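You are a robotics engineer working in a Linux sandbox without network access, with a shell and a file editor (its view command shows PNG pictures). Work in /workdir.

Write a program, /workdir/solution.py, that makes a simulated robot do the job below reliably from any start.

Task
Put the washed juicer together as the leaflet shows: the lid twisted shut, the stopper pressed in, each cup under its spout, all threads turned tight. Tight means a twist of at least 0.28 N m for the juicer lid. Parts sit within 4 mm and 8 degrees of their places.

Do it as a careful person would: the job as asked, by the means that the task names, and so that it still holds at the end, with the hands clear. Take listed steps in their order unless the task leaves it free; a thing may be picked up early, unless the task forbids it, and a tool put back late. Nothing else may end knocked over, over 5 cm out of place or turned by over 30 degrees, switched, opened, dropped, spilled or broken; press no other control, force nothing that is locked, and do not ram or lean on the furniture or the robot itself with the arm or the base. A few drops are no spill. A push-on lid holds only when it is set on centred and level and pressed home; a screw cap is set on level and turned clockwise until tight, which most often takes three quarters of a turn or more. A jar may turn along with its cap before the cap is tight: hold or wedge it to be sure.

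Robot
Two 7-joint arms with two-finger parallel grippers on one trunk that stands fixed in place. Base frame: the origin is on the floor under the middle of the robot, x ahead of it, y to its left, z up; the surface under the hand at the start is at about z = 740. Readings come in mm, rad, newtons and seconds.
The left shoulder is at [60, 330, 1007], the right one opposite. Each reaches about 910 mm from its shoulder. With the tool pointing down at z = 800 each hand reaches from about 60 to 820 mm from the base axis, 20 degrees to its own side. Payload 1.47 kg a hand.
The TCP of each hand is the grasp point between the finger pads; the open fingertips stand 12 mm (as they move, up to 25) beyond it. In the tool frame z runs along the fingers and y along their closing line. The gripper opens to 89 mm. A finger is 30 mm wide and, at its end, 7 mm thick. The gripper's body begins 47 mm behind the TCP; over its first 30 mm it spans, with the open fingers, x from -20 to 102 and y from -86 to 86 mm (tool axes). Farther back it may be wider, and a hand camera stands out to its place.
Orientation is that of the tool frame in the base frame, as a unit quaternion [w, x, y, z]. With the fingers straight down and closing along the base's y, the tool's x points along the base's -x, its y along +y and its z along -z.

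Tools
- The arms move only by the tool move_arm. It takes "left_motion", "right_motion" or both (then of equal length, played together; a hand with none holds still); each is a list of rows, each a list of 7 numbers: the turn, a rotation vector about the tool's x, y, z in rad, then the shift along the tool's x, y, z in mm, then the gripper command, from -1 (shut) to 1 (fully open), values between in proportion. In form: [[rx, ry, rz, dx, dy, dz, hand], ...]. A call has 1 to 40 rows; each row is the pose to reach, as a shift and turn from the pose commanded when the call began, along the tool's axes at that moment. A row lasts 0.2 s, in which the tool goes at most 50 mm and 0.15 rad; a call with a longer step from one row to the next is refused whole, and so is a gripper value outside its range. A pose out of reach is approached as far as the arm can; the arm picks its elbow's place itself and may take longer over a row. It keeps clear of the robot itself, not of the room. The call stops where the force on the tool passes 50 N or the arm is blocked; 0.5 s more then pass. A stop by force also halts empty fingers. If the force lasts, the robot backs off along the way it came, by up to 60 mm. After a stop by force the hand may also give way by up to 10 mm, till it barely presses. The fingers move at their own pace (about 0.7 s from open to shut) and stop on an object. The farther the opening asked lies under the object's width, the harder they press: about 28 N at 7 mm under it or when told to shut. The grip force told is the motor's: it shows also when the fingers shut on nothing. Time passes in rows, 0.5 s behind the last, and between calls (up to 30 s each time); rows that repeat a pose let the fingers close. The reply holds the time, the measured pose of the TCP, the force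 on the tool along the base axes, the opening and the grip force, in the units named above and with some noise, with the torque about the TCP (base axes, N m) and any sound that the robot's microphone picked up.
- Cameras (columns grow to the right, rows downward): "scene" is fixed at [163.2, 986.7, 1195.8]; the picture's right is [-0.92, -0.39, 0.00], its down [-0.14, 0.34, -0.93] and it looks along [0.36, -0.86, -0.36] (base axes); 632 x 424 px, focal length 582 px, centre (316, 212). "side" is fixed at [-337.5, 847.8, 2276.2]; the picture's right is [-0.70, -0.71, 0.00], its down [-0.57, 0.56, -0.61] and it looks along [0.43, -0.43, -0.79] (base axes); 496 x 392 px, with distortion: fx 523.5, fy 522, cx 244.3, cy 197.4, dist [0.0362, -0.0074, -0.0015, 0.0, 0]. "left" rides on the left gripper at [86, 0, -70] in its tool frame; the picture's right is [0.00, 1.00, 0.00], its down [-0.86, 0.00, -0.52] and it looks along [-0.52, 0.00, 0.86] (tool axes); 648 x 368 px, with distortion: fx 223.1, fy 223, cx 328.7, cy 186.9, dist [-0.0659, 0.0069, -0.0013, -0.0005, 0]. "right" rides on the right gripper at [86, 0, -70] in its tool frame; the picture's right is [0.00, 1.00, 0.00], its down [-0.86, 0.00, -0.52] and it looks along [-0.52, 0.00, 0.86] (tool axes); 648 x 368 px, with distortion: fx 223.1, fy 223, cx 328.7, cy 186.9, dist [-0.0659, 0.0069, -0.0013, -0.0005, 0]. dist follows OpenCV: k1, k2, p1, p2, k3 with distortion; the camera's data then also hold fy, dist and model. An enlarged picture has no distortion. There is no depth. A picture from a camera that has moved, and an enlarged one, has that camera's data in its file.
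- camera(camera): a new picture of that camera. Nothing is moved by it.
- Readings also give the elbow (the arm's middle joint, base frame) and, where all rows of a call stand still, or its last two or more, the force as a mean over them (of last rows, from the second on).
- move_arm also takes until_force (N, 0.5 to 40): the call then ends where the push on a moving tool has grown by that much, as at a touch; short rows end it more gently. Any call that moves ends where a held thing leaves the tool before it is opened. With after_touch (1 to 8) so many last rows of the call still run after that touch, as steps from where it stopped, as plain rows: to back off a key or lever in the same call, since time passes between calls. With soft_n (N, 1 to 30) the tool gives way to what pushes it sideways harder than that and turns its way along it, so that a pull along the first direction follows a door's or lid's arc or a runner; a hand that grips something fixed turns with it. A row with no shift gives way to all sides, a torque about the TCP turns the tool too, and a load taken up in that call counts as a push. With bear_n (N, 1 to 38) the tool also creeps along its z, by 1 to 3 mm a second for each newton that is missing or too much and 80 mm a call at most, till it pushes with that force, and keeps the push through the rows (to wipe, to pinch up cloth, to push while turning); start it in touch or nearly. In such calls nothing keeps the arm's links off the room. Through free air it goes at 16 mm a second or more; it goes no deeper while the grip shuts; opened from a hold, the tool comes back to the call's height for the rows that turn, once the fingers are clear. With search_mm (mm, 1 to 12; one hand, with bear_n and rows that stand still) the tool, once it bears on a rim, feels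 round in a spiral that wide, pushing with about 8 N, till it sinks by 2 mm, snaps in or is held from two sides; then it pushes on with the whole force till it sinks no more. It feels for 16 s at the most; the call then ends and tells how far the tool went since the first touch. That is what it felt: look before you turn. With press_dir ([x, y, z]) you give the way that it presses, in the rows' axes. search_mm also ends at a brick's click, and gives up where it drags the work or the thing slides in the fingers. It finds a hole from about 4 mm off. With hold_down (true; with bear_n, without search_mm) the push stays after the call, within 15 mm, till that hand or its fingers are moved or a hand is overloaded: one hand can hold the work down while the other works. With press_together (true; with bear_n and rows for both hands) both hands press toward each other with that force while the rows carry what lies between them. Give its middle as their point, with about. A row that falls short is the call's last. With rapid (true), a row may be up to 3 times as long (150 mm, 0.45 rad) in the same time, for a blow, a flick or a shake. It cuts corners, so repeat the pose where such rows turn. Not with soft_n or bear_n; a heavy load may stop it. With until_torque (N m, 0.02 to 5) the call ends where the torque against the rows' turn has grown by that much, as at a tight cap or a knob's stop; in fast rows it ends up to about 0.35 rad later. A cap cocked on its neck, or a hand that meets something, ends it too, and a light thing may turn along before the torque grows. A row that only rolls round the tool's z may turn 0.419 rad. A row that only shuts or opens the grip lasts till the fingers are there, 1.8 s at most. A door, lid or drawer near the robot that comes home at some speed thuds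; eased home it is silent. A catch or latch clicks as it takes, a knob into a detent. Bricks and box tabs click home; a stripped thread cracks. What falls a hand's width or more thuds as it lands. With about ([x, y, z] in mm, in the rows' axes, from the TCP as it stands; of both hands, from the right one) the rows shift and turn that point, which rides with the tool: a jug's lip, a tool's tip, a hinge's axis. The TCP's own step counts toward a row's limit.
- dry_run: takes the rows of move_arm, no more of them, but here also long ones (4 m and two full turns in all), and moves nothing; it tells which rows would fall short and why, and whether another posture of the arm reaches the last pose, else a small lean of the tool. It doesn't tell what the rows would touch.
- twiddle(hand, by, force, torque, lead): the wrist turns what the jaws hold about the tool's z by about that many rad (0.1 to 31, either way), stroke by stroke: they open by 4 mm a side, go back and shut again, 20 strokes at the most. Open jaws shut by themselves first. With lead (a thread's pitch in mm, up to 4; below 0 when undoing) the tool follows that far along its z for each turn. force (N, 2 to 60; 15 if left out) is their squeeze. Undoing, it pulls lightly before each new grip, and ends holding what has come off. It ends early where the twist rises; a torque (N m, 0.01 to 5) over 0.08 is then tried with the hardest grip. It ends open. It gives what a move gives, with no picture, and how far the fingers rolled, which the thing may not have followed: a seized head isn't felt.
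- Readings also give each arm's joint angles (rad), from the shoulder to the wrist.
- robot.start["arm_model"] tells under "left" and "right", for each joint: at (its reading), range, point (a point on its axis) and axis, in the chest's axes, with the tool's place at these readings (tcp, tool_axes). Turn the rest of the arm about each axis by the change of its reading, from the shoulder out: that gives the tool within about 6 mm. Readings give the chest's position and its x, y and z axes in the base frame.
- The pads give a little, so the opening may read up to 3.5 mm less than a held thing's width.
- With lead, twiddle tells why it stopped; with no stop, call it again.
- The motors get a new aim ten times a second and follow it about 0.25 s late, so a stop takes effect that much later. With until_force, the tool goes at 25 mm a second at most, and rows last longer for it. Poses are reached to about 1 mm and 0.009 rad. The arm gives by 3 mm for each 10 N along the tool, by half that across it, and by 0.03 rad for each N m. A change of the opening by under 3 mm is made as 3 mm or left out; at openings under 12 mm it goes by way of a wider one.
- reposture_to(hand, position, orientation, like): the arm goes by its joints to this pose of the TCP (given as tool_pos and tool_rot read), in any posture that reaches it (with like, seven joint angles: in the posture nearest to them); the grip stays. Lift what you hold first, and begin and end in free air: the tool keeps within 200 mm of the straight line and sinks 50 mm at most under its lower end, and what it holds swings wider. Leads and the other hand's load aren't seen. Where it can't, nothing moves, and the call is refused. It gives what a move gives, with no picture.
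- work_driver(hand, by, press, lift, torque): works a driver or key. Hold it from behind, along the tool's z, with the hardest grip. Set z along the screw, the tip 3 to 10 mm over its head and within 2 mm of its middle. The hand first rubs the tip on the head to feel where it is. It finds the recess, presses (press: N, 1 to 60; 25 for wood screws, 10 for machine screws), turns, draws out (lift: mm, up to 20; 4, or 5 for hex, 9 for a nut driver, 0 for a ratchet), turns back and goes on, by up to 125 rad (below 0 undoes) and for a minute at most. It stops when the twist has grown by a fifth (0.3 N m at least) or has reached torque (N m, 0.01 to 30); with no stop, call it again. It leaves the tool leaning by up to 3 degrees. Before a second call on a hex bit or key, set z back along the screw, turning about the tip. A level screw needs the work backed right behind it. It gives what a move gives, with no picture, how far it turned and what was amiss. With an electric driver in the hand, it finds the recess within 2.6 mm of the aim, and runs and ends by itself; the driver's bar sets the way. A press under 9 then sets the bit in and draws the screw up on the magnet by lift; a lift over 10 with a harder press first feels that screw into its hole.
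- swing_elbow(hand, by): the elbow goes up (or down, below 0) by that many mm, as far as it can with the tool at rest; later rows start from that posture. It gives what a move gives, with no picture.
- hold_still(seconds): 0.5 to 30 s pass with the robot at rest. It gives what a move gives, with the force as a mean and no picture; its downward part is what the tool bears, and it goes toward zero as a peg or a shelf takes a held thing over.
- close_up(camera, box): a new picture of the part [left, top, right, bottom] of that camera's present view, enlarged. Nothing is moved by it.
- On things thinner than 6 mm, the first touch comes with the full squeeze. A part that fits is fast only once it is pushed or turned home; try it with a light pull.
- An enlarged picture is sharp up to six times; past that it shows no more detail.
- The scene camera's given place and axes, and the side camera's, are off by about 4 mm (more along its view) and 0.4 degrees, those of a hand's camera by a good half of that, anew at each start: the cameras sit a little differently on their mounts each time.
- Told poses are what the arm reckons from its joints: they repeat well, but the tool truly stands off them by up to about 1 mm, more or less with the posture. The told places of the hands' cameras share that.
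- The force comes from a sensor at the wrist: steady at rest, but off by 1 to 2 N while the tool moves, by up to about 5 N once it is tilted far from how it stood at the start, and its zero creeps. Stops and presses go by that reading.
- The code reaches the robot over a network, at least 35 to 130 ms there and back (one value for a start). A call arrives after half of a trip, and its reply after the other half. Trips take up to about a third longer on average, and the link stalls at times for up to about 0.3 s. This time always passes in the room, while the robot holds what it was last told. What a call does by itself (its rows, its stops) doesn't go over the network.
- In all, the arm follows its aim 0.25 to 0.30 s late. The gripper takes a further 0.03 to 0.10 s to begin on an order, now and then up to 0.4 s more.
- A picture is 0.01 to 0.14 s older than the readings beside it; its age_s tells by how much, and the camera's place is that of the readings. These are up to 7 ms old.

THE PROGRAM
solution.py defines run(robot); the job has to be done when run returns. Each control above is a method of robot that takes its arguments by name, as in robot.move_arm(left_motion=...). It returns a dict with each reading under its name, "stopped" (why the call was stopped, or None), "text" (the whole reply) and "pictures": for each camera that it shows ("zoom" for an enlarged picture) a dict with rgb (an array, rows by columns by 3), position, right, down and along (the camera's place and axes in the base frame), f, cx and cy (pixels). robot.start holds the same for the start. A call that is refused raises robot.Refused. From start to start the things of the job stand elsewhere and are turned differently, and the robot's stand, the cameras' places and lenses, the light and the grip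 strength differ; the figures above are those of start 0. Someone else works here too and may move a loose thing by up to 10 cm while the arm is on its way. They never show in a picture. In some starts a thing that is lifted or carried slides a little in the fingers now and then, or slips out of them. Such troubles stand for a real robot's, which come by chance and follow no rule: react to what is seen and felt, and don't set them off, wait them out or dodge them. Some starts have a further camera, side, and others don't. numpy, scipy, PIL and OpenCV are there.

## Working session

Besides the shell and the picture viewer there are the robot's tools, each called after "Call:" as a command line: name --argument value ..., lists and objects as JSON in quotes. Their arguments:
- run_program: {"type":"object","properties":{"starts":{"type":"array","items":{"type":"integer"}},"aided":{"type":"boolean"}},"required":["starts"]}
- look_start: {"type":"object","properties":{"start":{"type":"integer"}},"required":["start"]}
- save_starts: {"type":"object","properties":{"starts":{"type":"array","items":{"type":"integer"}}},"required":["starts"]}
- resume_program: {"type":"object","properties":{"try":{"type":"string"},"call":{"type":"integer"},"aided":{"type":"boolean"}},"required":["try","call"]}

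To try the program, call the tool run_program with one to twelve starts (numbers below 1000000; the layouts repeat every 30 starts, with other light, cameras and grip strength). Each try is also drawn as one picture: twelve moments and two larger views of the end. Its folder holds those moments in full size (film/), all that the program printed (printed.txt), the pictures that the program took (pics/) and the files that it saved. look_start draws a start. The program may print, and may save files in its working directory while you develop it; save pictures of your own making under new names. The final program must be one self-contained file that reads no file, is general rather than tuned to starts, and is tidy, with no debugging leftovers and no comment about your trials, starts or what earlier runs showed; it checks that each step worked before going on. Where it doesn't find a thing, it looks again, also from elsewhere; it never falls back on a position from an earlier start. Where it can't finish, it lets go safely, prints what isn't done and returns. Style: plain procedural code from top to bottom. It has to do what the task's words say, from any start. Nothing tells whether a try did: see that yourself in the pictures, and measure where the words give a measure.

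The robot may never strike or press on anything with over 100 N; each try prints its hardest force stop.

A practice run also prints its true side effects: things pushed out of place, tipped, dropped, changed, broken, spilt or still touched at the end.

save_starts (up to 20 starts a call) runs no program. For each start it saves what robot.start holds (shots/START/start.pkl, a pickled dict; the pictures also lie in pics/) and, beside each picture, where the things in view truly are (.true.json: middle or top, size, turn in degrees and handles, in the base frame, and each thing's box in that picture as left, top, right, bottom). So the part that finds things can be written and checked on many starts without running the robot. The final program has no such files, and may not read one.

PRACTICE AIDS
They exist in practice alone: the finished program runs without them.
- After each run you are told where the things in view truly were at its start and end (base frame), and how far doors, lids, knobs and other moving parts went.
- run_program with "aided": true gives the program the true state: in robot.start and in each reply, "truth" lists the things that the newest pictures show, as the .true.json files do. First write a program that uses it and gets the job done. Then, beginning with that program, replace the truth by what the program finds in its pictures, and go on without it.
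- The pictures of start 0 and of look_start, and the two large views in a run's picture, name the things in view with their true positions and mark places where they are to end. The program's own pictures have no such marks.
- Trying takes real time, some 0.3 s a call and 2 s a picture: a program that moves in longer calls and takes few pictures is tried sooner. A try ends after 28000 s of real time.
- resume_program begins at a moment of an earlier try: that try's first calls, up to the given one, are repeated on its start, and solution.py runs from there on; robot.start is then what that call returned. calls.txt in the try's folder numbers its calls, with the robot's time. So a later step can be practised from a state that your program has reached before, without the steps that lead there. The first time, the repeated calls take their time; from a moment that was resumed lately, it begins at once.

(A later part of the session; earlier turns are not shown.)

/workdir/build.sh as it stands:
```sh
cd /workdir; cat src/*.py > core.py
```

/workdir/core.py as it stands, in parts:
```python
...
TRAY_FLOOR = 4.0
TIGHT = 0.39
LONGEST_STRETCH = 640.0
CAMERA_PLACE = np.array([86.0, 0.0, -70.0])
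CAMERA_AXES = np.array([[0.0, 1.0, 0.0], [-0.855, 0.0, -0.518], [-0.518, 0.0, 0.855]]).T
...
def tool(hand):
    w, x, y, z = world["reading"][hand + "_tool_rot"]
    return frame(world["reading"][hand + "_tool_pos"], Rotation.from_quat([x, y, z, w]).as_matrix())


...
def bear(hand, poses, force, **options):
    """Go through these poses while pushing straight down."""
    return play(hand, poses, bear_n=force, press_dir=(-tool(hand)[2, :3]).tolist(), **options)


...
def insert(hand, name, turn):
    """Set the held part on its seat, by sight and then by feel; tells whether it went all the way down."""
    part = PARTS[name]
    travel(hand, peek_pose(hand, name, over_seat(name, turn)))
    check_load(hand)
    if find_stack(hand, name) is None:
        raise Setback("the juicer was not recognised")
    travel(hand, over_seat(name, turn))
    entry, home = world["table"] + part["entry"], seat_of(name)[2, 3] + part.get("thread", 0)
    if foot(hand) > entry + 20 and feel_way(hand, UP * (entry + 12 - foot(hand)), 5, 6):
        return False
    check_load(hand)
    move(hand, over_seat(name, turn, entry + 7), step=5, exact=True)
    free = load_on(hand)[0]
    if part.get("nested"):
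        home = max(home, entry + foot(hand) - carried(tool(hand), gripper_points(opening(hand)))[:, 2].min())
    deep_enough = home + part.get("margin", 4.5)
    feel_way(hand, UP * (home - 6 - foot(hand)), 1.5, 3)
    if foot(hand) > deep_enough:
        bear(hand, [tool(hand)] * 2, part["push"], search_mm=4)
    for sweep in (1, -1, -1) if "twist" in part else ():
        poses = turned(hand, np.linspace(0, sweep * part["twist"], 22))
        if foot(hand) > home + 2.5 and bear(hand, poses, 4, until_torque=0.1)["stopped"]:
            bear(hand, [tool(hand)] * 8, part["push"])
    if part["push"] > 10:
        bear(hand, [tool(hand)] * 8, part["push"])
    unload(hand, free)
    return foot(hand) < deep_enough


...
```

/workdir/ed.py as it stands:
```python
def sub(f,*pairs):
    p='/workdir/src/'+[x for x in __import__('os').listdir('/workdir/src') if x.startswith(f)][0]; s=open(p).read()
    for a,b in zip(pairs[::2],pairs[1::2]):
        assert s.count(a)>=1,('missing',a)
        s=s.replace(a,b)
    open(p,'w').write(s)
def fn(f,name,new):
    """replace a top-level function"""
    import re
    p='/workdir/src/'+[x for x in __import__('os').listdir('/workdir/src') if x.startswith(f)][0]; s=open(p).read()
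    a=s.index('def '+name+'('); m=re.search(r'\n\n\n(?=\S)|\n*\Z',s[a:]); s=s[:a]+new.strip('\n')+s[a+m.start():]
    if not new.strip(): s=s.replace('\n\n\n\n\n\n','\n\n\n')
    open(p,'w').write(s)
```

Call:
run_program --starts '[144,145,146,147,148,149,151,153,159,167,154,172]'

```text
start 144: the program ran to its end; ended at 913 s after 684 calls; force stops 1, the hardest at 50 N; side effects: none; picture: runs/041_start144/film.png
truly, at the start (base frame, mm): juicer motor middle [550.0, -33.0, 825.0], turned -92.0 degrees; black pulp cup middle [388.0, 183.0, 794.0], turned -90.0 degrees; white juice cup middle [386.0, -450.0, 794.0], turned -90.0 degrees; juicing bowl middle [600.0, 275.0, 777.0], turned -90.0 degrees; orange shaft seal middle [506.0, -255.0, 748.0], turned -90.0 degrees; white wiper cage middle [608.0, -282.0, 776.0], turned -90.0 degrees; juicer strainer middle [611.0, -430.0, 782.0], turned -90.0 degrees; brown auger middle [486.0, 205.0, 784.0], turned -90.0 degrees; black hopper middle [405.0, -280.0, 765.0], turned -90.0 degrees; red pusher middle [490.0, -450.0, 790.0], turned -90.0 degrees; orange pulp gate middle [463.0, -377.0, 762.0], turned -90.0 degrees; juicer lid middle [418.0, 338.0, 798.0], turned -90.0 degrees; orange juice stopper middle [496.0, -320.0, 757.0], turned -90.0 degrees; green tray middle [508.0, -355.0, 748.0], turned -90.0 degrees; blue tray middle [508.0, 275.0, 746.0], turned -90.0 degrees
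truly, at the end (base frame, mm): juicer motor middle [550.0, -33.0, 825.0], turned -92.0 degrees; black pulp cup middle [554.0, 71.0, 800.0], turned -122.0 degrees; white juice cup middle [549.0, -138.0, 800.0], turned -17.0 degrees; juicing bowl middle [551.0, -33.0, 898.0], turned -91.0 degrees; orange shaft seal middle [550.0, -33.0, 881.0], turned -63.0 degrees; white wiper cage middle [551.0, -34.0, 909.0], turned -90.0 degrees; juicer strainer middle [551.0, -35.0, 915.0], turned -46.0 degrees; brown auger middle [551.0, -34.0, 927.0], turned -91.0 degrees; black hopper middle [551.0, -32.0, 1034.0], turned -60.0 degrees; red pusher middle [550.0, -32.0, 1024.0], turned -91.0 degrees; orange pulp gate middle [552.0, 66.0, 907.0], turned -91.0 degrees; juicer lid middle [551.0, -33.0, 975.0], turned 70.0 degrees; orange juice stopper middle [549.0, -131.0, 905.0], turned -58.0 degrees; tea towel middle [100.0, -725.0, 999.0], its own corners [[315.0, -719.0, 847.0], [-103.0, -713.0, 833.0], [-112.0, -732.0, 852.0], [295.0, -741.0, 835.0]], 6% lying open
The juicer is put together.

start 145: the program ran to its end; ended at 895 s after 672 calls; force stops 0; side effects: none; picture: runs/041_start145/film.png
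truly, at the start (base frame, mm): juicer motor middle [590.0, 12.0, 825.0], turned -84.0 degrees; black pulp cup middle [438.0, 233.0, 794.0], turned -90.0 degrees; white juice cup middle [436.0, -400.0, 794.0], turned -90.0 degrees; juicing bowl middle [650.0, 325.0, 777.0], turned -90.0 degrees; orange shaft seal middle [556.0, -205.0, 748.0], turned -90.0 degrees; white wiper cage middle [658.0, -232.0, 776.0], turned -90.0 degrees; juicer strainer middle [661.0, -380.0, 782.0], turned -90.0 degrees; brown auger middle [536.0, 255.0, 784.0], turned -90.0 degrees; black hopper middle [455.0, -230.0, 765.0], turned -90.0 degrees; red pusher middle [540.0, -400.0, 790.0], turned -90.0 degrees; orange pulp gate middle [513.0, -327.0, 762.0], turned -90.0 degrees; juicer lid middle [468.0, 388.0, 798.0], turned -90.0 degrees; orange juice stopper middle [546.0, -270.0, 757.0], turned -90.0 degrees; green tray middle [558.0, -305.0, 748.0], turned -90.0 degrees; blue tray middle [558.0, 325.0, 746.0], turned -90.0 degrees
truly, at the end (base frame, mm): juicer motor middle [590.0, 12.0, 825.0], turned -84.0 degrees; black pulp cup middle [580.0, 116.0, 800.0], turned -130.0 degrees; white juice cup middle [601.0, -91.0, 800.0], turned -9.0 degrees; juicing bowl middle [591.0, 12.0, 898.0], turned -83.0 degrees; orange shaft seal middle [591.0, 12.0, 881.0], turned -55.0 degrees; white wiper cage middle [591.0, 13.0, 909.0], turned -86.0 degrees; juicer strainer middle [590.0, 14.0, 915.0], turned -39.0 degrees; brown auger middle [591.0, 12.0, 927.0], turned -84.0 degrees; black hopper middle [591.0, 13.0, 1034.0], turned -55.0 degrees; red pusher middle [591.0, 14.0, 1024.0], turned 21.0 degrees; orange pulp gate middle [580.0, 111.0, 907.0], turned -83.0 degrees;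 juicer lid middle [591.0, 12.0, 975.0], turned 64.0 degrees; orange juice stopper middle [603.0, -85.0, 905.0], turned -69.0 degrees; tea towel middle [150.0, -675.0, 999.0], its own corners [[366.0, -669.0, 847.0], [-53.0, -663.0, 833.0], [-62.0, -682.0, 852.0], [345.0, -691.0, 835.0]], 6% lying open
The juicer is put together.

start 146: the program ran to its end; ended at 905 s after 676 calls; force stops 0; side effects: none; picture: runs/041_start146/film.png
truly, at the start (base frame, mm): juicer motor middle [542.0, 104.0, 825.0], turned -81.0 degrees; black pulp cup middle [384.0, 329.0, 794.0], turned -91.0 degrees; white juice cup middle [386.0, -300.0, 794.0], turned -90.0 degrees; juicing bowl middle [597.0, 419.0, 777.0], turned -91.0 degrees; orange shaft seal middle [506.0, -105.0, 748.0], turned -90.0 degrees; white wiper cage middle [608.0, -132.0, 776.0], turned -90.0 degrees; juicer strainer middle [611.0, -280.0, 782.0], turned -90.0 degrees; brown auger middle [482.0, 350.0, 784.0], turned -91.0 degrees; black hopper middle [405.0, -130.0, 765.0], turned -90.0 degrees; red pusher middle [490.0, -300.0, 790.0], turned -90.0 degrees; orange pulp gate middle [463.0, -227.0, 762.0], turned -90.0 degrees; juicer lid middle [416.0, 483.0, 798.0], turned -91.0 degrees; orange juice stopper middle [496.0, -170.0, 757.0], turned -90.0 degrees; green tray middle [508.0, -205.0, 748.0], turned -90.0 degrees
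truly, at the end (base frame, mm): juicer motor middle [542.0, 104.0, 825.0], turned -81.0 degrees; black pulp cup middle [525.0, 207.0, 800.0], turned -144.0 degrees; white juice cup middle [559.0, 2.0, 800.0], turned -22.0 degrees; juicing bowl middle [543.0, 103.0, 898.0], turned -83.0 degrees; orange shaft seal middle [542.0, 103.0, 881.0], turned -55.0 degrees; white wiper cage middle [543.0, 103.0, 909.0], turned -84.0 degrees; juicer strainer middle [543.0, 103.0, 915.0], turned -83.0 degrees; brown auger middle [542.0, 104.0, 927.0], turned -87.0 degrees; black hopper middle [543.0, 103.0, 1034.0], turned -97.0 degrees; red pusher middle [544.0, 104.0, 1024.0], turned -97.0 degrees; orange pulp gate middle [531.0, 202.0, 907.0], turned -84.0 degrees; juicer lid middle [543.0, 103.0, 975.0], turned 47.0 degrees; orange juice stopper middle [554.0, 6.0, 905.0], turned -67.0 degrees; tea towel middle [100.0, -575.0, 999.0], its own corners [[316.0, -569.0, 847.0], [-103.0, -563.0, 833.0], [-112.0, -582.0, 852.0], [295.0, -591.0, 835.0]], 6% lying open
black cup: the black cup is not where it was
The juicer is put together.

start 147: the program ran to its end; ended at 941 s after 700 calls; force stops 0; side effects: none; picture: runs/041_start147/film.png
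truly, at the start (base frame, mm): juicer motor middle [656.0, 5.0, 825.0], turned -93.0 degrees; black pulp cup middle [488.0, 233.0, 794.0], turned -90.0 degrees; white juice cup middle [486.0, -400.0, 794.0], turned -90.0 degrees; juicing bowl middle [700.0, 325.0, 777.0], turned -90.0 degrees; orange shaft seal middle [606.0, -205.0, 748.0], turned -90.0 degrees; white wiper cage middle [708.0, -232.0, 776.0], turned -90.0 degrees; juicer strainer middle [711.0, -380.0, 782.0], turned -90.0 degrees; brown auger middle [586.0, 255.0, 784.0], turned -90.0 degrees; black hopper middle [505.0, -230.0, 765.0], turned -90.0 degrees; red pusher middle [590.0, -400.0, 790.0], turned -90.0 degrees; orange pulp gate middle [563.0, -327.0, 762.0], turned -90.0 degrees; juicer lid middle [518.0, 388.0, 798.0], turned -90.0 degrees; orange juice stopper middle [596.0, -270.0, 757.0], turned -90.0 degrees; tea towel middle [200.0, -675.0, 999.0], its own corners [[416.0, -669.0, 847.0], [-3.0, -663.0, 833.0], [-12.0, -682.0, 852.0], [395.0, -691.0, 835.0]], 6% lying open; green tray middle [608.0, -305.0, 748.0], turned -90.0 degrees
truly, at the end (base frame, mm): juicer motor middle [657.0, 5.0, 825.0], turned -93.0 degrees; black pulp cup middle [661.0, 109.0, 800.0], turned -139.0 degrees; white juice cup middle [652.0, -99.0, 800.0], turned -18.0 degrees; juicing bowl middle [657.0, 5.0, 898.0], turned -92.0 degrees; orange shaft seal middle [657.0, 4.0, 881.0], turned -80.0 degrees; white wiper cage middle [658.0, 6.0, 909.0], turned -94.0 degrees; juicer strainer middle [657.0, 7.0, 915.0], turned -19.0 degrees; brown auger middle [657.0, 5.0, 927.0], turned -93.0 degrees; black hopper middle [658.0, 5.0, 1034.0], turned -47.0 degrees; red pusher middle [658.0, 6.0,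 1024.0], turned -2.0 degrees; orange pulp gate middle [661.0, 104.0, 907.0], turned -92.0 degrees; juicer lid middle [657.0, 5.0, 975.0], turned 98.0 degrees; orange juice stopper middle [654.0, -93.0, 905.0], turned -57.0 degrees; tea towel middle [200.0, -675.0, 999.0], its own corners [[416.0, -669.0, 847.0], [-3.0, -663.0, 833.0], [-12.0, -682.0, 852.0], [395.0, -691.0, 835.0]], 6% lying open
The juicer is put together.

start 148: the program ran to its end; ended at 1041 s after 710 calls; force stops 0; side effects: none; picture: runs/041_start148/film.png
truly, at the start (base frame, mm): juicer motor middle [641.0, 169.0, 825.0], turned -84.0 degrees; black pulp cup middle [488.0, 383.0, 794.0], turned -90.0 degrees; white juice cup middle [486.0, -250.0, 794.0], turned -90.0 degrees; juicing bowl middle [700.0, 475.0, 777.0], turned -90.0 degrees; orange shaft seal middle [606.0, -55.0, 748.0], turned -90.0 degrees; white wiper cage middle [708.0, -82.0, 776.0], turned -90.0 degrees; juicer strainer middle [711.0, -230.0, 782.0], turned -90.0 degrees; brown auger middle [586.0, 405.0, 784.0], turned -90.0 degrees; black hopper middle [505.0, -80.0, 765.0], turned -90.0 degrees; red pusher middle [590.0, -250.0, 790.0], turned -90.0 degrees; orange pulp gate middle [563.0, -177.0, 762.0], turned -90.0 degrees; juicer lid middle [518.0, 538.0, 798.0], turned -90.0 degrees; orange juice stopper middle [596.0, -120.0, 757.0], turned -90.0 degrees; green tray middle [608.0, -155.0, 748.0], turned -90.0 degrees; tea towel middle [200.0, -525.0, 999.0], its own corners [[416.0, -519.0, 847.0], [-3.0, -513.0, 833.0], [-12.0, -532.0, 852.0], [395.0, -541.0, 835.0]], 6% lying open
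truly, at the end (base frame, mm): juicer motor middle [641.0, 169.0, 825.0], turned -84.0 degrees; black pulp cup middle [631.0, 273.0, 800.0], turned -144.0 degrees; white juice cup middle [652.0, 66.0, 800.0], turned -8.0 degrees; juicing bowl middle [640.0, 168.0, 898.0], turned -84.0 degrees; orange shaft seal middle [640.0, 168.0, 881.0], turned -69.0 degrees; white wiper cage middle [640.0, 168.0, 909.0], turned -84.0 degrees; juicer strainer middle [641.0, 168.0, 915.0], turned -10.0 degrees; brown auger middle [641.0, 169.0, 927.0], turned -84.0 degrees; black hopper middle [640.0, 169.0, 1034.0], turned -128.0 degrees; red pusher middle [640.0, 170.0, 1024.0], turned -33.0 degrees; orange pulp gate middle [630.0, 267.0, 907.0], turned -84.0 degrees; juicer lid middle [640.0, 168.0, 975.0], turned 63.0 degrees; orange juice stopper middle [651.0, 71.0, 905.0], turned -97.0 degrees; tea towel middle [200.0, -525.0, 999.0], its own corners [[416.0, -519.0, 847.0], [-3.0, -513.0, 833.0], [-12.0, -532.0, 852.0], [395.0, -541.0, 835.0]], 6% lying open
white cup: the white cup is not where it was
The juicer is put together.

start 149: the program ran to its end; ended at 882 s after 659 calls; force stops 0; side effects: none; picture: runs/041_start149/film.png
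truly, at the start (base frame, mm): juicer motor middle [542.0, 56.0, 825.0], turned -88.0 degrees; black pulp cup middle [378.0, 270.0, 794.0], turned -88.0 degrees; white juice cup middle [386.0, -350.0, 794.0], turned -90.0 degrees; juicing bowl middle [587.0, 369.0, 777.0], turned -88.0 degrees; orange shaft seal middle [506.0, -155.0, 748.0], turned -90.0 degrees; white wiper cage middle [608.0, -182.0, 776.0], turned -90.0 degrees; juicer strainer middle [611.0, -330.0, 782.0], turned -90.0 degrees; brown auger middle [475.0, 295.0, 784.0], turned -88.0 degrees; black hopper middle [405.0, -180.0, 765.0], turned -90.0 degrees; red pusher middle [490.0, -350.0, 790.0], turned -90.0 degrees; orange pulp gate middle [463.0, -277.0, 762.0], turned -90.0 degrees; juicer lid middle [403.0, 426.0, 798.0], turned -88.0 degrees; orange juice stopper middle [496.0, -220.0, 757.0], turned -90.0 degrees; green tray middle [508.0, -255.0, 748.0], turned -90.0 degrees; blue tray middle [495.0, 366.0, 746.0], turned -88.0 degrees
truly, at the end (base frame, mm): juicer motor middle [542.0, 56.0, 825.0], turned -88.0 degrees; black pulp cup middle [538.0, 160.0, 800.0], turned -131.0 degrees; white juice cup middle [546.0, -50.0, 800.0], turned -28.0 degrees; juicing bowl middle [541.0, 55.0, 898.0], turned -89.0 degrees; orange shaft seal middle [541.0, 55.0, 881.0], turned -64.0 degrees; white wiper cage middle [542.0, 54.0, 909.0], turned -91.0 degrees; juicer strainer middle [542.0, 55.0, 915.0], turned -60.0 degrees; brown auger middle [541.0, 55.0, 927.0], turned -88.0 degrees; black hopper middle [541.0, 55.0, 1034.0], turned -71.0 degrees; red pusher middle [540.0, 55.0, 1024.0], turned -71.0 degrees; orange pulp gate middle [539.0, 154.0, 907.0], turned -89.0 degrees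; juicer lid middle [541.0, 55.0, 975.0], turned 59.0 degrees; orange juice stopper middle [543.0, -43.0, 905.0], turned -72.0 degrees; tea towel middle [100.0, -625.0, 999.0], its own corners [[315.0, -619.0, 847.0], [-103.0, -613.0, 833.0], [-112.0, -632.0, 852.0], [295.0, -641.0, 835.0]], 6% lying open
The juicer is put together.

start 151: the program ran to its end; ended at 901 s after 672 calls; force stops 0; side effects: none; picture: runs/041_start151/film.png
truly, at the start (base frame, mm): juicer motor middle [652.0, 21.0, 825.0], turned -93.0 degrees; black pulp cup middle [488.0, 233.0, 794.0], turned -90.0 degrees; white juice cup middle [486.0, -400.0, 794.0], turned -90.0 degrees; juicing bowl middle [700.0, 325.0, 777.0], turned -90.0 degrees; orange shaft seal middle [606.0, -205.0, 748.0], turned -90.0 degrees; white wiper cage middle [708.0, -232.0, 776.0], turned -90.0 degrees; juicer strainer middle [711.0, -380.0, 782.0], turned -90.0 degrees; brown auger middle [586.0, 255.0, 784.0], turned -90.0 degrees; black hopper middle [505.0, -230.0, 765.0], turned -90.0 degrees; red pusher middle [590.0, -400.0, 790.0], turned -90.0 degrees; orange pulp gate middle [563.0, -327.0, 762.0], turned -90.0 degrees; juicer lid middle [518.0, 388.0, 798.0], turned -90.0 degrees; orange juice stopper middle [596.0, -270.0, 757.0], turned -90.0 degrees; green tray middle [608.0, -305.0, 748.0], turned -90.0 degrees; blue tray middle [608.0, 325.0, 746.0], turned -90.0 degrees; tea towel middle [200.0, -675.0, 999.0], its own corners [[416.0, -669.0, 847.0], [-3.0, -663.0, 833.0], [-12.0, -682.0, 852.0], [395.0, -691.0, 835.0]], 6% lying open
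truly, at the end (base frame, mm): juicer motor middle [652.0, 21.0, 825.0], turned -93.0 degrees; black pulp cup middle [657.0, 126.0, 800.0], turned -138.0 degrees; white juice cup middle [647.0, -84.0, 800.0], turned -17.0 degrees; juicing bowl middle [652.0, 21.0, 898.0], turned -94.0 degrees; orange shaft seal middle [652.0, 21.0, 881.0], turned -83.0 degrees; white wiper cage middle [651.0, 21.0, 909.0], turned -93.0 degrees; juicer strainer middle [652.0, 21.0, 915.0], turned -20.0 degrees; brown auger middle [652.0, 21.0, 927.0], turned -91.0 degrees; black hopper middle [651.0, 22.0, 1034.0], turned -49.0 degrees; red pusher middle [652.0, 22.0, 1024.0], turned 11.0 degrees; orange pulp gate middle [658.0, 120.0, 907.0], turned -93.0 degrees; juicer lid middle [652.0, 21.0, 975.0], turned 95.0 degrees; orange juice stopper middle [645.0, -77.0, 905.0], turned -65.0 degrees; tea towel middle [200.0, -675.0, 999.0], its own corners [[416.0, -669.0, 847.0], [-3.0, -663.0, 833.0], [-12.0, -682.0, 852.0], [395.0, -691.0, 835.0]], 6% lying open
The juicer is put together.

start 153: the program ran to its end; ended at 954 s after 707 calls; force stops 0; side effects: none; picture: runs/041_start153/film.png
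truly, at the start (base frame, mm): juicer motor middle [544.0, 48.0, 825.0], turned -87.0 degrees; black pulp cup middle [397.0, 277.0, 794.0], turned -87.0 degrees; white juice cup middle [386.0, -350.0, 794.0], turned -90.0 degrees; juicing bowl middle [604.0, 380.0, 777.0], turned -87.0 degrees; orange shaft seal middle [506.0, -155.0, 748.0], turned -90.0 degrees; white wiper cage middle [608.0, -182.0, 776.0], turned -90.0 degrees; juicer strainer middle [611.0, -330.0, 782.0], turned -90.0 degrees; brown auger middle [494.0, 304.0, 784.0], turned -87.0 degrees; black hopper middle [405.0, -180.0, 765.0], turned -90.0 degrees; red pusher middle [490.0, -350.0, 790.0], turned -90.0 degrees; orange pulp gate middle [463.0, -277.0, 762.0], turned -90.0 degrees; juicer lid middle [419.0, 433.0, 798.0], turned -87.0 degrees; orange juice stopper middle [496.0, -220.0, 757.0], turned -90.0 degrees; green tray middle [508.0, -255.0, 748.0], turned -90.0 degrees
truly, at the end (base frame, mm): juicer motor middle [544.0, 48.0, 825.0], turned -87.0 degrees; black pulp cup middle [539.0, 152.0, 800.0], turned -129.0 degrees; white juice cup middle [550.0, -57.0, 800.0], turned -27.0 degrees; juicing bowl middle [544.0, 47.0, 898.0], turned -89.0 degrees; orange shaft seal middle [544.0, 47.0, 881.0], turned -62.0 degrees; white wiper cage middle [544.0, 46.0, 909.0], turned -86.0 degrees; juicer strainer middle [544.0, 47.0, 915.0], turned -58.0 degrees; brown auger middle [544.0, 47.0, 927.0], turned -87.0 degrees; black hopper middle [544.0, 48.0, 1034.0], turned -72.0 degrees; red pusher middle [544.0, 49.0, 1024.0], turned -72.0 degrees; orange pulp gate middle [542.0, 146.0, 907.0], turned -89.0 degrees; juicer lid middle [544.0, 47.0, 975.0], turned 60.0 degrees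; orange juice stopper middle [546.0, -51.0, 905.0], turned -73.0 degrees; tea towel middle [100.0, -625.0, 999.0], its own corners [[316.0, -619.0, 847.0], [-103.0, -613.0, 833.0], [-112.0, -632.0, 852.0], [295.0, -641.0, 835.0]], 6% lying open
white cup: the white cup is not where it was
The juicer is put together.

start 159: the program ran to its end; ended at 848 s after 662 calls; force stops 0; side effects: none; picture: runs/041_start159/film.png
truly, at the start (base frame, mm): juicer motor middle [546.0, 21.0, 825.0], turned -92.0 degrees; black pulp cup middle [388.0, 233.0, 794.0], turned -90.0 degrees; white juice cup middle [386.0, -400.0, 794.0], turned -90.0 degrees; juicing bowl middle [600.0, 325.0, 777.0], turned -90.0 degrees; orange shaft seal middle [506.0, -205.0, 748.0], turned -90.0 degrees; white wiper cage middle [608.0, -232.0, 776.0], turned -90.0 degrees; juicer strainer middle [611.0, -380.0, 782.0], turned -90.0 degrees; brown auger middle [486.0, 255.0, 784.0], turned -90.0 degrees; black hopper middle [405.0, -230.0, 765.0], turned -90.0 degrees; red pusher middle [490.0, -400.0, 790.0], turned -90.0 degrees; orange pulp gate middle [463.0, -327.0, 762.0], turned -90.0 degrees; juicer lid middle [418.0, 388.0, 798.0], turned -90.0 degrees; orange juice stopper middle [496.0, -270.0, 757.0], turned -90.0 degrees; green tray middle [508.0, -305.0, 748.0], turned -90.0 degrees
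truly, at the end (base frame, mm): juicer motor middle [546.0, 21.0, 825.0], turned -92.0 degrees; black pulp cup middle [549.0, 125.0, 800.0], turned -137.0 degrees; white juice cup middle [542.0, -82.0, 800.0], turned -17.0 degrees; juicing bowl middle [546.0, 21.0, 898.0], turned -94.0 degrees; orange shaft seal middle [546.0, 21.0, 881.0], turned -66.0 degrees; white wiper cage middle [546.0, 22.0, 909.0], turned -94.0 degrees; juicer strainer middle [545.0, 22.0, 915.0], turned -49.0 degrees; brown auger middle [545.0, 21.0, 927.0], turned -93.0 degrees; black hopper middle [546.0, 22.0, 1034.0], turned -78.0 degrees; red pusher middle [546.0, 22.0, 1024.0], turned 13.0 degrees; orange pulp gate middle [553.0, 119.0, 907.0], turned -94.0 degrees; juicer lid middle [546.0, 21.0, 975.0], turned 48.0 degrees; orange juice stopper middle [539.0, -77.0, 905.0], turned -77.0 degrees; tea towel middle [100.0, -675.0, 999.0], its own corners [[316.0, -669.0, 847.0], [-103.0, -663.0, 833.0], [-112.0, -682.0, 852.0], [295.0, -691.0, 835.0]], 6% lying open
The juicer is put together.

start 167: the program ran to its end; ended at 921 s after 680 calls; force stops 0; side effects: none; picture: runs/041_start167/film.png
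truly, at the start (base frame, mm): juicer motor middle [657.0, 61.0, 825.0], turned -74.0 degrees; black pulp cup middle [488.0, 283.0, 794.0], turned -90.0 degrees; white juice cup middle [486.0, -350.0, 794.0], turned -90.0 degrees; juicing bowl middle [700.0, 375.0, 777.0], turned -90.0 degrees; orange shaft seal middle [606.0, -155.0, 748.0], turned -90.0 degrees; white wiper cage middle [708.0, -182.0, 776.0], turned -90.0 degrees; juicer strainer middle [711.0, -330.0, 782.0], turned -90.0 degrees; brown auger middle [586.0, 305.0, 784.0], turned -90.0 degrees; black hopper middle [505.0, -180.0, 765.0], turned -90.0 degrees; red pusher middle [590.0, -350.0, 790.0], turned -90.0 degrees; orange pulp gate middle [563.0, -277.0, 762.0], turned -90.0 degrees; juicer lid middle [518.0, 438.0, 798.0], turned -90.0 degrees; orange juice stopper middle [596.0, -220.0, 757.0], turned -90.0 degrees; green tray middle [608.0, -255.0, 748.0], turned -90.0 degrees; blue tray middle [608.0, 375.0, 746.0], turned -90.0 degrees
truly, at the end (base frame, mm): juicer motor middle [657.0, 61.0, 825.0], turned -74.0 degrees; black pulp cup middle [630.0, 162.0, 800.0], turned -134.0 degrees; white juice cup middle [685.0, -39.0, 800.0], turned -14.0 degrees; juicing bowl middle [656.0, 62.0, 898.0], turned -73.0 degrees; orange shaft seal middle [657.0, 62.0, 881.0], turned -47.0 degrees; white wiper cage middle [656.0, 61.0, 909.0], turned -69.0 degrees; juicer strainer middle [657.0, 61.0, 915.0], turned -89.0 degrees; brown auger middle [656.0, 61.0, 927.0], turned -75.0 degrees; black hopper middle [657.0, 63.0, 1034.0], turned -116.0 degrees; red pusher middle [657.0, 63.0, 1024.0], turned 15.0 degrees; orange pulp gate middle [627.0, 157.0, 907.0], turned -72.0 degrees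; juicer lid middle [656.0, 62.0, 975.0], turned 57.0 degrees; orange juice stopper middle [685.0, -32.0, 905.0], turned -71.0 degrees; tea towel middle [200.0, -625.0, 999.0], its own corners [[416.0, -619.0, 847.0], [-3.0, -613.0, 833.0], [-12.0, -632.0, 852.0], [395.0, -641.0, 835.0]], 6% lying open
The juicer is put together.

start 154: the program ran to its end; ended at 913 s after 650 calls; force stops 0; side effects: none; picture: runs/041_start154/film.png
truly, at the start (base frame, mm): juicer motor middle [592.0, 61.0, 825.0], turned -87.0 degrees; black pulp cup middle [421.0, 281.0, 794.0], turned -90.0 degrees; white juice cup middle [436.0, -350.0, 794.0], turned -90.0 degrees; juicing bowl middle [633.0, 373.0, 777.0], turned -90.0 degrees; orange shaft seal middle [556.0, -155.0, 748.0], turned -90.0 degrees; white wiper cage middle [658.0, -182.0, 776.0], turned -90.0 degrees; juicer strainer middle [661.0, -330.0, 782.0], turned -90.0 degrees; brown auger middle [519.0, 303.0, 784.0], turned -90.0 degrees; black hopper middle [455.0, -180.0, 765.0], turned -90.0 degrees; red pusher middle [540.0, -350.0, 790.0], turned -90.0 degrees; orange pulp gate middle [513.0, -277.0, 762.0], turned -90.0 degrees; juicer lid middle [451.0, 436.0, 798.0], turned -90.0 degrees; orange juice stopper middle [546.0, -220.0, 757.0], turned -90.0 degrees; green tray middle [558.0, -255.0, 748.0], turned -90.0 degrees
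truly, at the end (base frame, mm): juicer motor middle [592.0, 61.0, 825.0], turned -87.0 degrees; black pulp cup middle [587.0, 165.0, 800.0], turned -132.0 degrees; white juice cup middle [599.0, -43.0, 800.0], turned -28.0 degrees; juicing bowl middle [592.0, 60.0, 898.0], turned -87.0 degrees; orange shaft seal middle [592.0, 60.0, 881.0], turned -56.0 degrees; white wiper cage middle [591.0, 60.0, 909.0], turned -86.0 degrees; juicer strainer middle [591.0, 61.0, 915.0], turned -12.0 degrees; brown auger middle [592.0, 61.0, 927.0], turned -85.0 degrees; black hopper middle [593.0, 60.0, 1034.0], turned -101.0 degrees; red pusher middle [592.0, 61.0, 1024.0], turned -87.0 degrees; orange pulp gate middle [587.0, 159.0, 907.0], turned -87.0 degrees; juicer lid middle [592.0, 60.0, 975.0], turned 61.0 degrees; orange juice stopper middle [598.0, -38.0, 905.0], turned -71.0 degrees; tea towel middle [150.0, -625.0, 999.0], its own corners [[366.0, -619.0, 847.0], [-53.0, -613.0, 833.0], [-62.0, -632.0, 852.0], [345.0, -641.0, 835.0]], 6% lying open
The juicer is put together.

start 172: the program ran to its end; ended at 959 s after 683 calls; force stops 0; side effects: none; picture: runs/041_start172/film.png
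truly, at the start (base frame, mm): juicer motor middle [492.0, 162.0, 825.0], turned -86.0 degrees; black pulp cup middle [338.0, 383.0, 794.0], turned -90.0 degrees; white juice cup middle [336.0, -250.0, 794.0], turned -90.0 degrees; juicing bowl middle [550.0, 475.0, 777.0], turned -90.0 degrees; orange shaft seal middle [456.0, -55.0, 748.0], turned -90.0 degrees; white wiper cage middle [558.0, -82.0, 776.0], turned -90.0 degrees; juicer strainer middle [561.0, -230.0, 782.0], turned -90.0 degrees; brown auger middle [436.0, 405.0, 784.0], turned -90.0 degrees; black hopper middle [355.0, -80.0, 765.0], turned -90.0 degrees; red pusher middle [440.0, -250.0, 790.0], turned -90.0 degrees; orange pulp gate middle [413.0, -177.0, 762.0], turned -90.0 degrees; juicer lid middle [368.0, 538.0, 798.0], turned -90.0 degrees; orange juice stopper middle [446.0, -120.0, 757.0], turned -90.0 degrees; green tray middle [458.0, -155.0, 748.0], turned -90.0 degrees; blue tray middle [458.0, 475.0, 746.0], turned -90.0 degrees
truly, at the end (base frame, mm): juicer motor middle [492.0, 162.0, 825.0], turned -86.0 degrees; black pulp cup middle [486.0, 266.0, 800.0], turned 109.0 degrees; white juice cup middle [499.0, 58.0, 800.0], turned -116.0 degrees; juicing bowl middle [493.0, 162.0, 898.0], turned -85.0 degrees; orange shaft seal middle [493.0, 162.0, 881.0], turned -41.0 degrees; white wiper cage middle [493.0, 161.0, 909.0], turned -85.0 degrees; juicer strainer middle [493.0, 161.0, 915.0], turned -84.0 degrees; brown auger middle [492.0, 161.0, 927.0], turned -86.0 degrees; black hopper middle [493.0, 161.0, 1034.0], turned -87.0 degrees; red pusher middle [493.0, 163.0, 1024.0], turned -100.0 degrees; orange pulp gate middle [484.0, 260.0, 907.0], turned -85.0 degrees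; juicer lid middle [493.0, 162.0, 975.0], turned 47.0 degrees; orange juice stopper middle [501.0, 64.0, 905.0], turned -84.0 degrees; tea towel middle [50.0, -525.0, 999.0], its own corners [[266.0, -519.0, 847.0], [-153.0, -513.0, 833.0], [-162.0, -532.0, 852.0], [245.0, -541.0, 835.0]], 6% lying open; blue tray middle [458.0, 475.0, 746.0], turned -90.0 degrees
The juicer is put together.
```

```bash
cd /workdir; awk 'NF>4' runs/041_start144/calls.txt | head; python - <<'EOF'
for d in ('041_start144','041_start159'):
    L=[l.split() for l in open(f'/workdir/runs/{d}/calls.txt') if l[0].isdigit()]
    s=''.join({'move_arm':'m','hold_still':'h','close_up':'c','reposture_to':'r'}[l[3]] for l in L)
    print(d)
    for i in range(80,len(s),110): print(i+1,L[i][1],s[i:i+110])
EOF
```

```text
041_start144
81 102.9 rcrrrrrrrcmmcmmmmmmmrrcccmmcmmmhmhmmmrrccrrrrrrcmmcmmmmmmmrrrcccmmcmmmhmhmmmrrccrrrrrrcmrrmcmmmmmmmrrrmcccmrmc
191 234.9 mmmhmhmmmrccrrrrrrrcmmmcmmmmmmmrrcccmmmcmmmhmmmhmhmhmhmhmmmmmccrrmcmmcmmmmmmmrrmrrrrmmmmmmcccmmcmmmhmmhmhmhmhm
301 379.0 hmmmmmmmmmmmrrrrrccrrrrrrrrrcmrcmmmmmmmrrrrmmrrrmmmmmmcccmmcmmmhmmhmmmrrrrrrccrrrrrrcmrrmcmmmmmmmrrcccmmcmmmhm
411 524.1 hmmmmmccrrrmcmrmcmmmmmrrrrmcccmrmcmmmhmmhmmmmmccrrrrrrcmrrcmmmmmmmrrmcccmmmcmmmhmhmmrccrrrmcmmmcmmmmmmmrrrrmcc
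521 673.3 cmrmmcmmhmhhmhmhmhmhmhmhmhmhmhmhmhmhmmmhmhmhmhmhmhmhmhmhmhmhhmmrrccrrrrrrrcmrrmcmmmmmmmrrmcccmmmcmmmhmmhmhmhmh
631 840.6 mhmmmmrrrccrrrmcmrrcmmmmmmmrrrcccmmmcmmmhmmhmmrccmrrrm
041_start159
81 100.0 mmmmmmmrrcccmmcmmmhmhmmmrrccrrrrrcmmcmmmmmmmrrrcccmmcmmmhmhmmmrrccrrrrrrcmrrmcmmmmmmmrrrcccrmcmmmhmhmmmrccrrrr
191 239.9 rrrcmmmcmmmmmmrrcccmmmcmmmhmmhmhmhmhmhmmmmrccrrmcmmmcmmmmmmmrrmrrrmmmmmmmcccmmmcmmmhmhmmmmmmmmmmrrrmccrrrrrrrr
301 364.7 rcmrrcmmmmmmmrrrrmmrrrrmmmmmmcccmmmcmmmhmmhmmmrrrrrrrccrrrrrrcmrrmcmmmmmmmrrcccrmcmmmhmhmmmmrccrrrmcmrmcmmmmmm
411 499.4 mrrrcccmmcmmmhmmhmmmmrccrrrrrrrcmrcmmmmmmmrrmcccmmmcmmmhmmhmhmhmhmhmmmrccrrrmcmrmcmmmmmmmrrrrmcccmrmmcmmmhmhhm
521 663.4 hmhmhmhmhmhmhmhmhmhmmmhmhmhmhmhmhmhmhmhmhmhmhmhhmmmrrrccrrrrrrcmrrmcmmmmmmmrrmcccmmmcmmmhmmhmmmrrccrrrmcmrrcmm
631 807.6 mmmrrrrcccmmmcmmmhmmhmmrccmrrrrm
```

View /workdir/runs/041_start144/film.png

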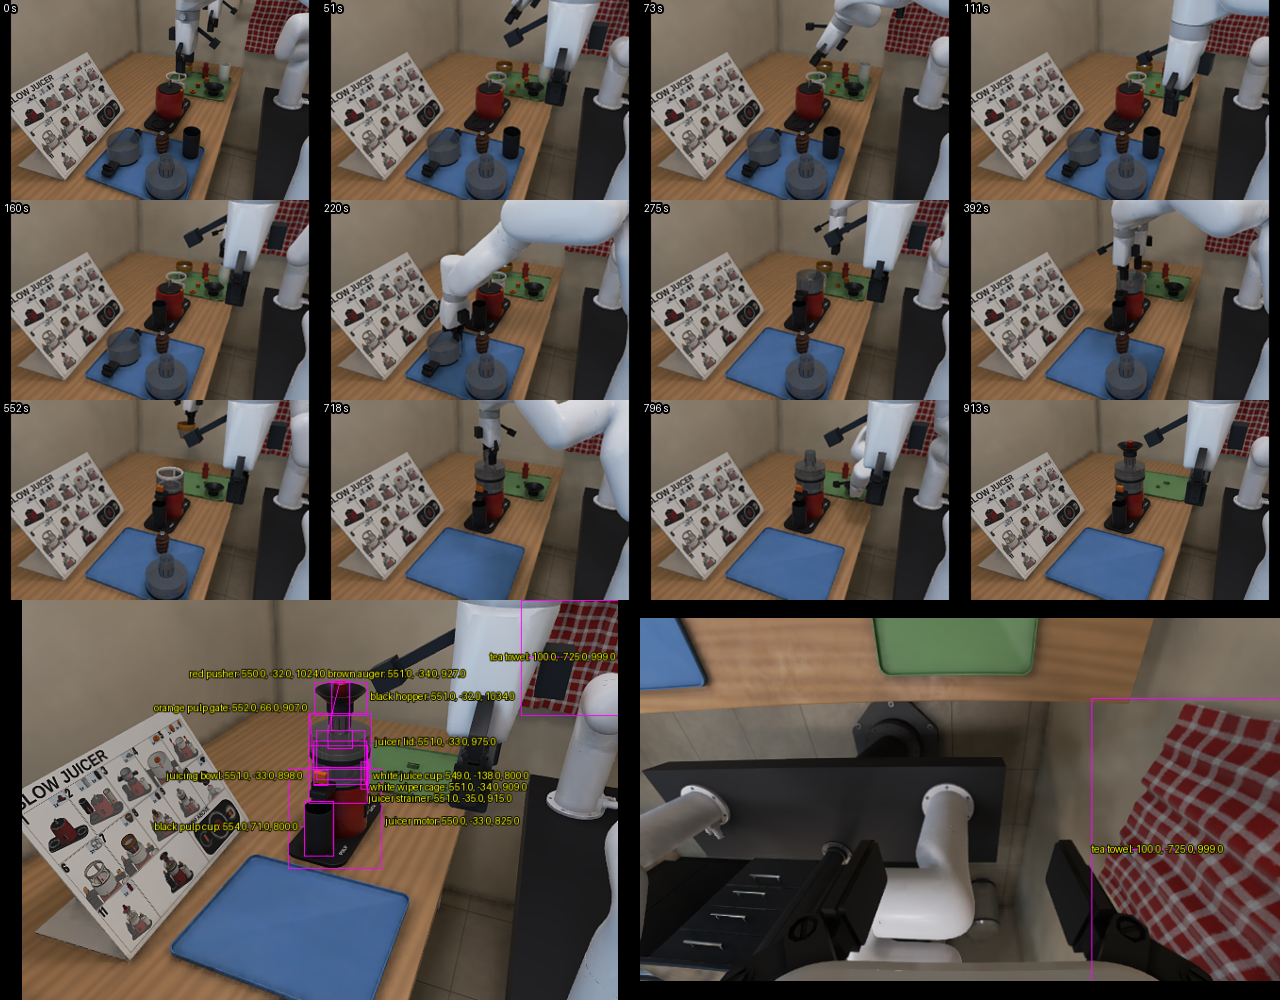

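```bash
cd /workdir; python - <<'EOF'
for d,a,b in (('041_start144',233,252),('041_start144',272,313),('041_start159',220,232),('041_start159',256,286)):
    L=[l.split() for l in open(f'/workdir/runs/{d}/calls.txt') if l[0].isdigit()]
    print(d,' '.join(f'{l[0]}{l[3][0]}{float(l[1])-float(p[1]):.1f}' for p,l in zip(L[a-2:b],L[a-1:b])))
EOF
cat > solution.py <<'EOF'
def run(robot):
    s=robot.start
    print('stopped:',s['stopped'],[ (h,s[h+'_tool_pos'],s[h+'_force']) for h in ('left','right')])
    print([l[:200] for l in s['text'].split('\n') if any(w in l for w in ('stop','heard','back'))])
EOF
```

```text
041_start144 233m0.8 234h1.1 235m2.5 236m3.1 237m2.2 238h1.0 239m0.9 240h1.0 241m0.8 242h1.1 243m0.8 244h1.1 245m0.8 246h1.0 247m0.9 248m1.0 249m1.6 250m1.0 251m1.0 252c0.1
041_start144 272r1.1 273r2.0 274r1.4 275m1.6 276m0.8 277m0.8 278m3.0 279m1.6 280m1.5 281c0.0 282c0.4 283c0.4 284m1.2 285m0.8 286c0.3 287m1.3 288m0.8 289m0.9 290h1.0 291m2.6 292m17.6 293h1.0 294m0.8 295h1.1 296m0.8 297h1.1 298m0.8 299h1.1 300m0.8 301h1.0 302m0.8 303m1.4 304m1.9 305m1.2 306m0.8 307m0.8 308m0.8 309m2.6 310m3.0 311m1.2 312m1.2 313r1.4
041_start159 220h1.0 221m0.8 222h1.0 223m0.8 224h1.0 225m0.8 226h1.0 227m0.8 228h1.0 229m0.8 230m1.0 231m1.5 232m1.0
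041_start159 256r1.3 257m1.5 258m0.8 259m0.7 260m2.9 261m1.6 262m1.5 263m1.0 264c0.0 265c0.3 266c0.4 267m0.9 268m0.7 269m0.8 270c0.1 271m1.2 272m0.8 273m0.8 274h1.0 275m3.1 276h1.0 277m1.2 278m1.8 279m1.3 280m0.8 281m0.8 282m0.7 283m2.7 284m3.0 285m1.3 286m1.2
```

Call:
resume_program --try "041_start144" --call 237

```text
start 144: the program ran to its end; ended at 293 s after 0 calls; force stops 1, the hardest at 50 N; side effects: juicer bowl is still touched; juicer seal is still touched; picture: runs/042_start144/film.png
truly, at the start (base frame, mm): juicer motor middle [550.0, -33.0, 825.0], turned -92.0 degrees; black pulp cup middle [388.0, 183.0, 794.0], turned -90.0 degrees; white juice cup middle [386.0, -450.0, 794.0], turned -90.0 degrees; juicing bowl middle [600.0, 275.0, 777.0], turned -90.0 degrees; orange shaft seal middle [506.0, -255.0, 748.0], turned -90.0 degrees; white wiper cage middle [608.0, -282.0, 776.0], turned -90.0 degrees; juicer strainer middle [611.0, -430.0, 782.0], turned -90.0 degrees; brown auger middle [486.0, 205.0, 784.0], turned -90.0 degrees; black hopper middle [405.0, -280.0, 765.0], turned -90.0 degrees; red pusher middle [490.0, -450.0, 790.0], turned -90.0 degrees; orange pulp gate middle [463.0, -377.0, 762.0], turned -90.0 degrees; juicer lid middle [418.0, 338.0, 798.0], turned -90.0 degrees; orange juice stopper middle [496.0, -320.0, 757.0], turned -90.0 degrees; green tray middle [508.0, -355.0, 748.0], turned -90.0 degrees; blue tray middle [508.0, 275.0, 746.0], turned -90.0 degrees
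truly, at the end (base frame, mm): juicer motor middle [550.0, -33.0, 825.0], turned -92.0 degrees; black pulp cup middle [554.0, 71.0, 800.0], turned -122.0 degrees; white juice cup middle [548.0, -138.0, 800.0], turned -17.0 degrees; juicing bowl middle [550.0, -33.0, 898.0], turned -92.0 degrees; orange shaft seal middle [550.0, -33.0, 881.0], turned -61.0 degrees; white wiper cage middle [608.0, -282.0, 776.0], turned -90.0 degrees; juicer strainer middle [611.0, -430.0, 782.0], turned -90.0 degrees; brown auger middle [486.0, 205.0, 784.0], turned -90.0 degrees; black hopper middle [405.0, -280.0, 765.0], turned -90.0 degrees; red pusher middle [490.0, -450.0, 790.0], turned -90.0 degrees; orange pulp gate middle [463.0, -377.0, 762.0], turned -90.0 degrees; juicer lid middle [418.0, 338.0, 798.0], turned -90.0 degrees; orange juice stopper middle [496.0, -320.0, 757.0], turned -90.0 degrees; blue tray middle [508.0, 275.0, 746.0], turned -90.0 degrees; green tray middle [508.0, -355.0, 748.0], turned -90.0 degrees; juicer leaflet middle [827.0, 243.0, 873.0], turned -86.0 degrees
stopped: None [('left', [259.5, 373.7, 1130.2], [0.1, -0.2, -0.1]), ('right', [550.6, -33.4, 902.5], [-10.7, -7.7, 25.4])]
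['stops so far: 1, the hardest at 50 N']
```

Call:
resume_program --try "041_start144" --call 236

```text
start 144: the program ran to its end; ended at 291 s after 0 calls; force stops 1, the hardest at 50 N; side effects: juicer bowl is still touched; juicer seal is still touched; picture: runs/043_start144/film.png
truly, at the start (base frame, mm): juicer motor middle [550.0, -33.0, 825.0], turned -92.0 degrees; black pulp cup middle [388.0, 183.0, 794.0], turned -90.0 degrees; white juice cup middle [386.0, -450.0, 794.0], turned -90.0 degrees; juicing bowl middle [600.0, 275.0, 777.0], turned -90.0 degrees; orange shaft seal middle [506.0, -255.0, 748.0], turned -90.0 degrees; white wiper cage middle [608.0, -282.0, 776.0], turned -90.0 degrees; juicer strainer middle [611.0, -430.0, 782.0], turned -90.0 degrees; brown auger middle [486.0, 205.0, 784.0], turned -90.0 degrees; black hopper middle [405.0, -280.0, 765.0], turned -90.0 degrees; red pusher middle [490.0, -450.0, 790.0], turned -90.0 degrees; orange pulp gate middle [463.0, -377.0, 762.0], turned -90.0 degrees; juicer lid middle [418.0, 338.0, 798.0], turned -90.0 degrees; orange juice stopper middle [496.0, -320.0, 757.0], turned -90.0 degrees; green tray middle [508.0, -355.0, 748.0], turned -90.0 degrees; blue tray middle [508.0, 275.0, 746.0], turned -90.0 degrees
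truly, at the end (base frame, mm): juicer motor middle [550.0, -33.0, 825.0], turned -92.0 degrees; black pulp cup middle [554.0, 71.0, 800.0], turned -122.0 degrees; white juice cup middle [548.0, -138.0, 800.0], turned -17.0 degrees; juicing bowl middle [550.0, -33.0, 898.0], turned -92.0 degrees; orange shaft seal middle [549.0, -33.0, 881.0], turned -61.0 degrees; white wiper cage middle [608.0, -282.0, 776.0], turned -90.0 degrees; juicer strainer middle [611.0, -430.0, 782.0], turned -90.0 degrees; brown auger middle [486.0, 205.0, 784.0], turned -90.0 degrees; black hopper middle [405.0, -280.0, 765.0], turned -90.0 degrees; red pusher middle [490.0, -450.0, 790.0], turned -90.0 degrees; orange pulp gate middle [463.0, -377.0, 762.0], turned -90.0 degrees; juicer lid middle [418.0, 338.0, 798.0], turned -90.0 degrees; orange juice stopper middle [496.0, -320.0, 757.0], turned -90.0 degrees; blue tray middle [508.0, 275.0, 746.0], turned -90.0 degrees; green tray middle [508.0, -355.0, 748.0], turned -90.0 degrees; juicer leaflet middle [827.0, 243.0, 873.0], turned -86.0 degrees
stopped: stopped in row 2 (right hand): the force on the tool passed its limit at 50 N (the readings are from after the stop); the commanded pose is now the measured one [('left', [260.3, 373.9, 1129.9], [0.1, -0.3, -0.2]), ('right', [550.6, -33.6, 902.5], [0.3, -0.5, 1.0])]
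['stops so far: 1, the hardest at 50 N', 'stopped in row 2 (right hand): the force on the tool passed its limit at 50 N (the readings are from after the stop); the commanded pose is now the measured one']
```

```bash
cd /workdir; cat > e14.py <<'EOF'
from ed import *
sub('a','TIGHT = 0.39\n','TIGHT = 0.39\nGENTLE_PUSH = 10\n')
sub('g','bear(hand, [tool(hand)] * 2, part["push"], search_mm=4)','bear(hand, [tool(hand)] * 2, min(part["push"], GENTLE_PUSH), search_mm=4)',
 'if part["push"] > 10:','if part["push"] > GENTLE_PUSH:')
EOF
python e14.py && sh build.sh && awk 'length>120' core.py; diff core.py final_v3.py; cp core.py solution.py; cp core.py final_v4.py; python -c "import solution"
```

```text
24d23
< GENTLE_PUSH = 10
1469c1468
<         bear(hand, [tool(hand)] * 2, min(part["push"], GENTLE_PUSH), search_mm=4)
---
>         bear(hand, [tool(hand)] * 2, part["push"], search_mm=4)
1474c1473
<     if part["push"] > GENTLE_PUSH:
---
>     if part["push"] > 10:
```

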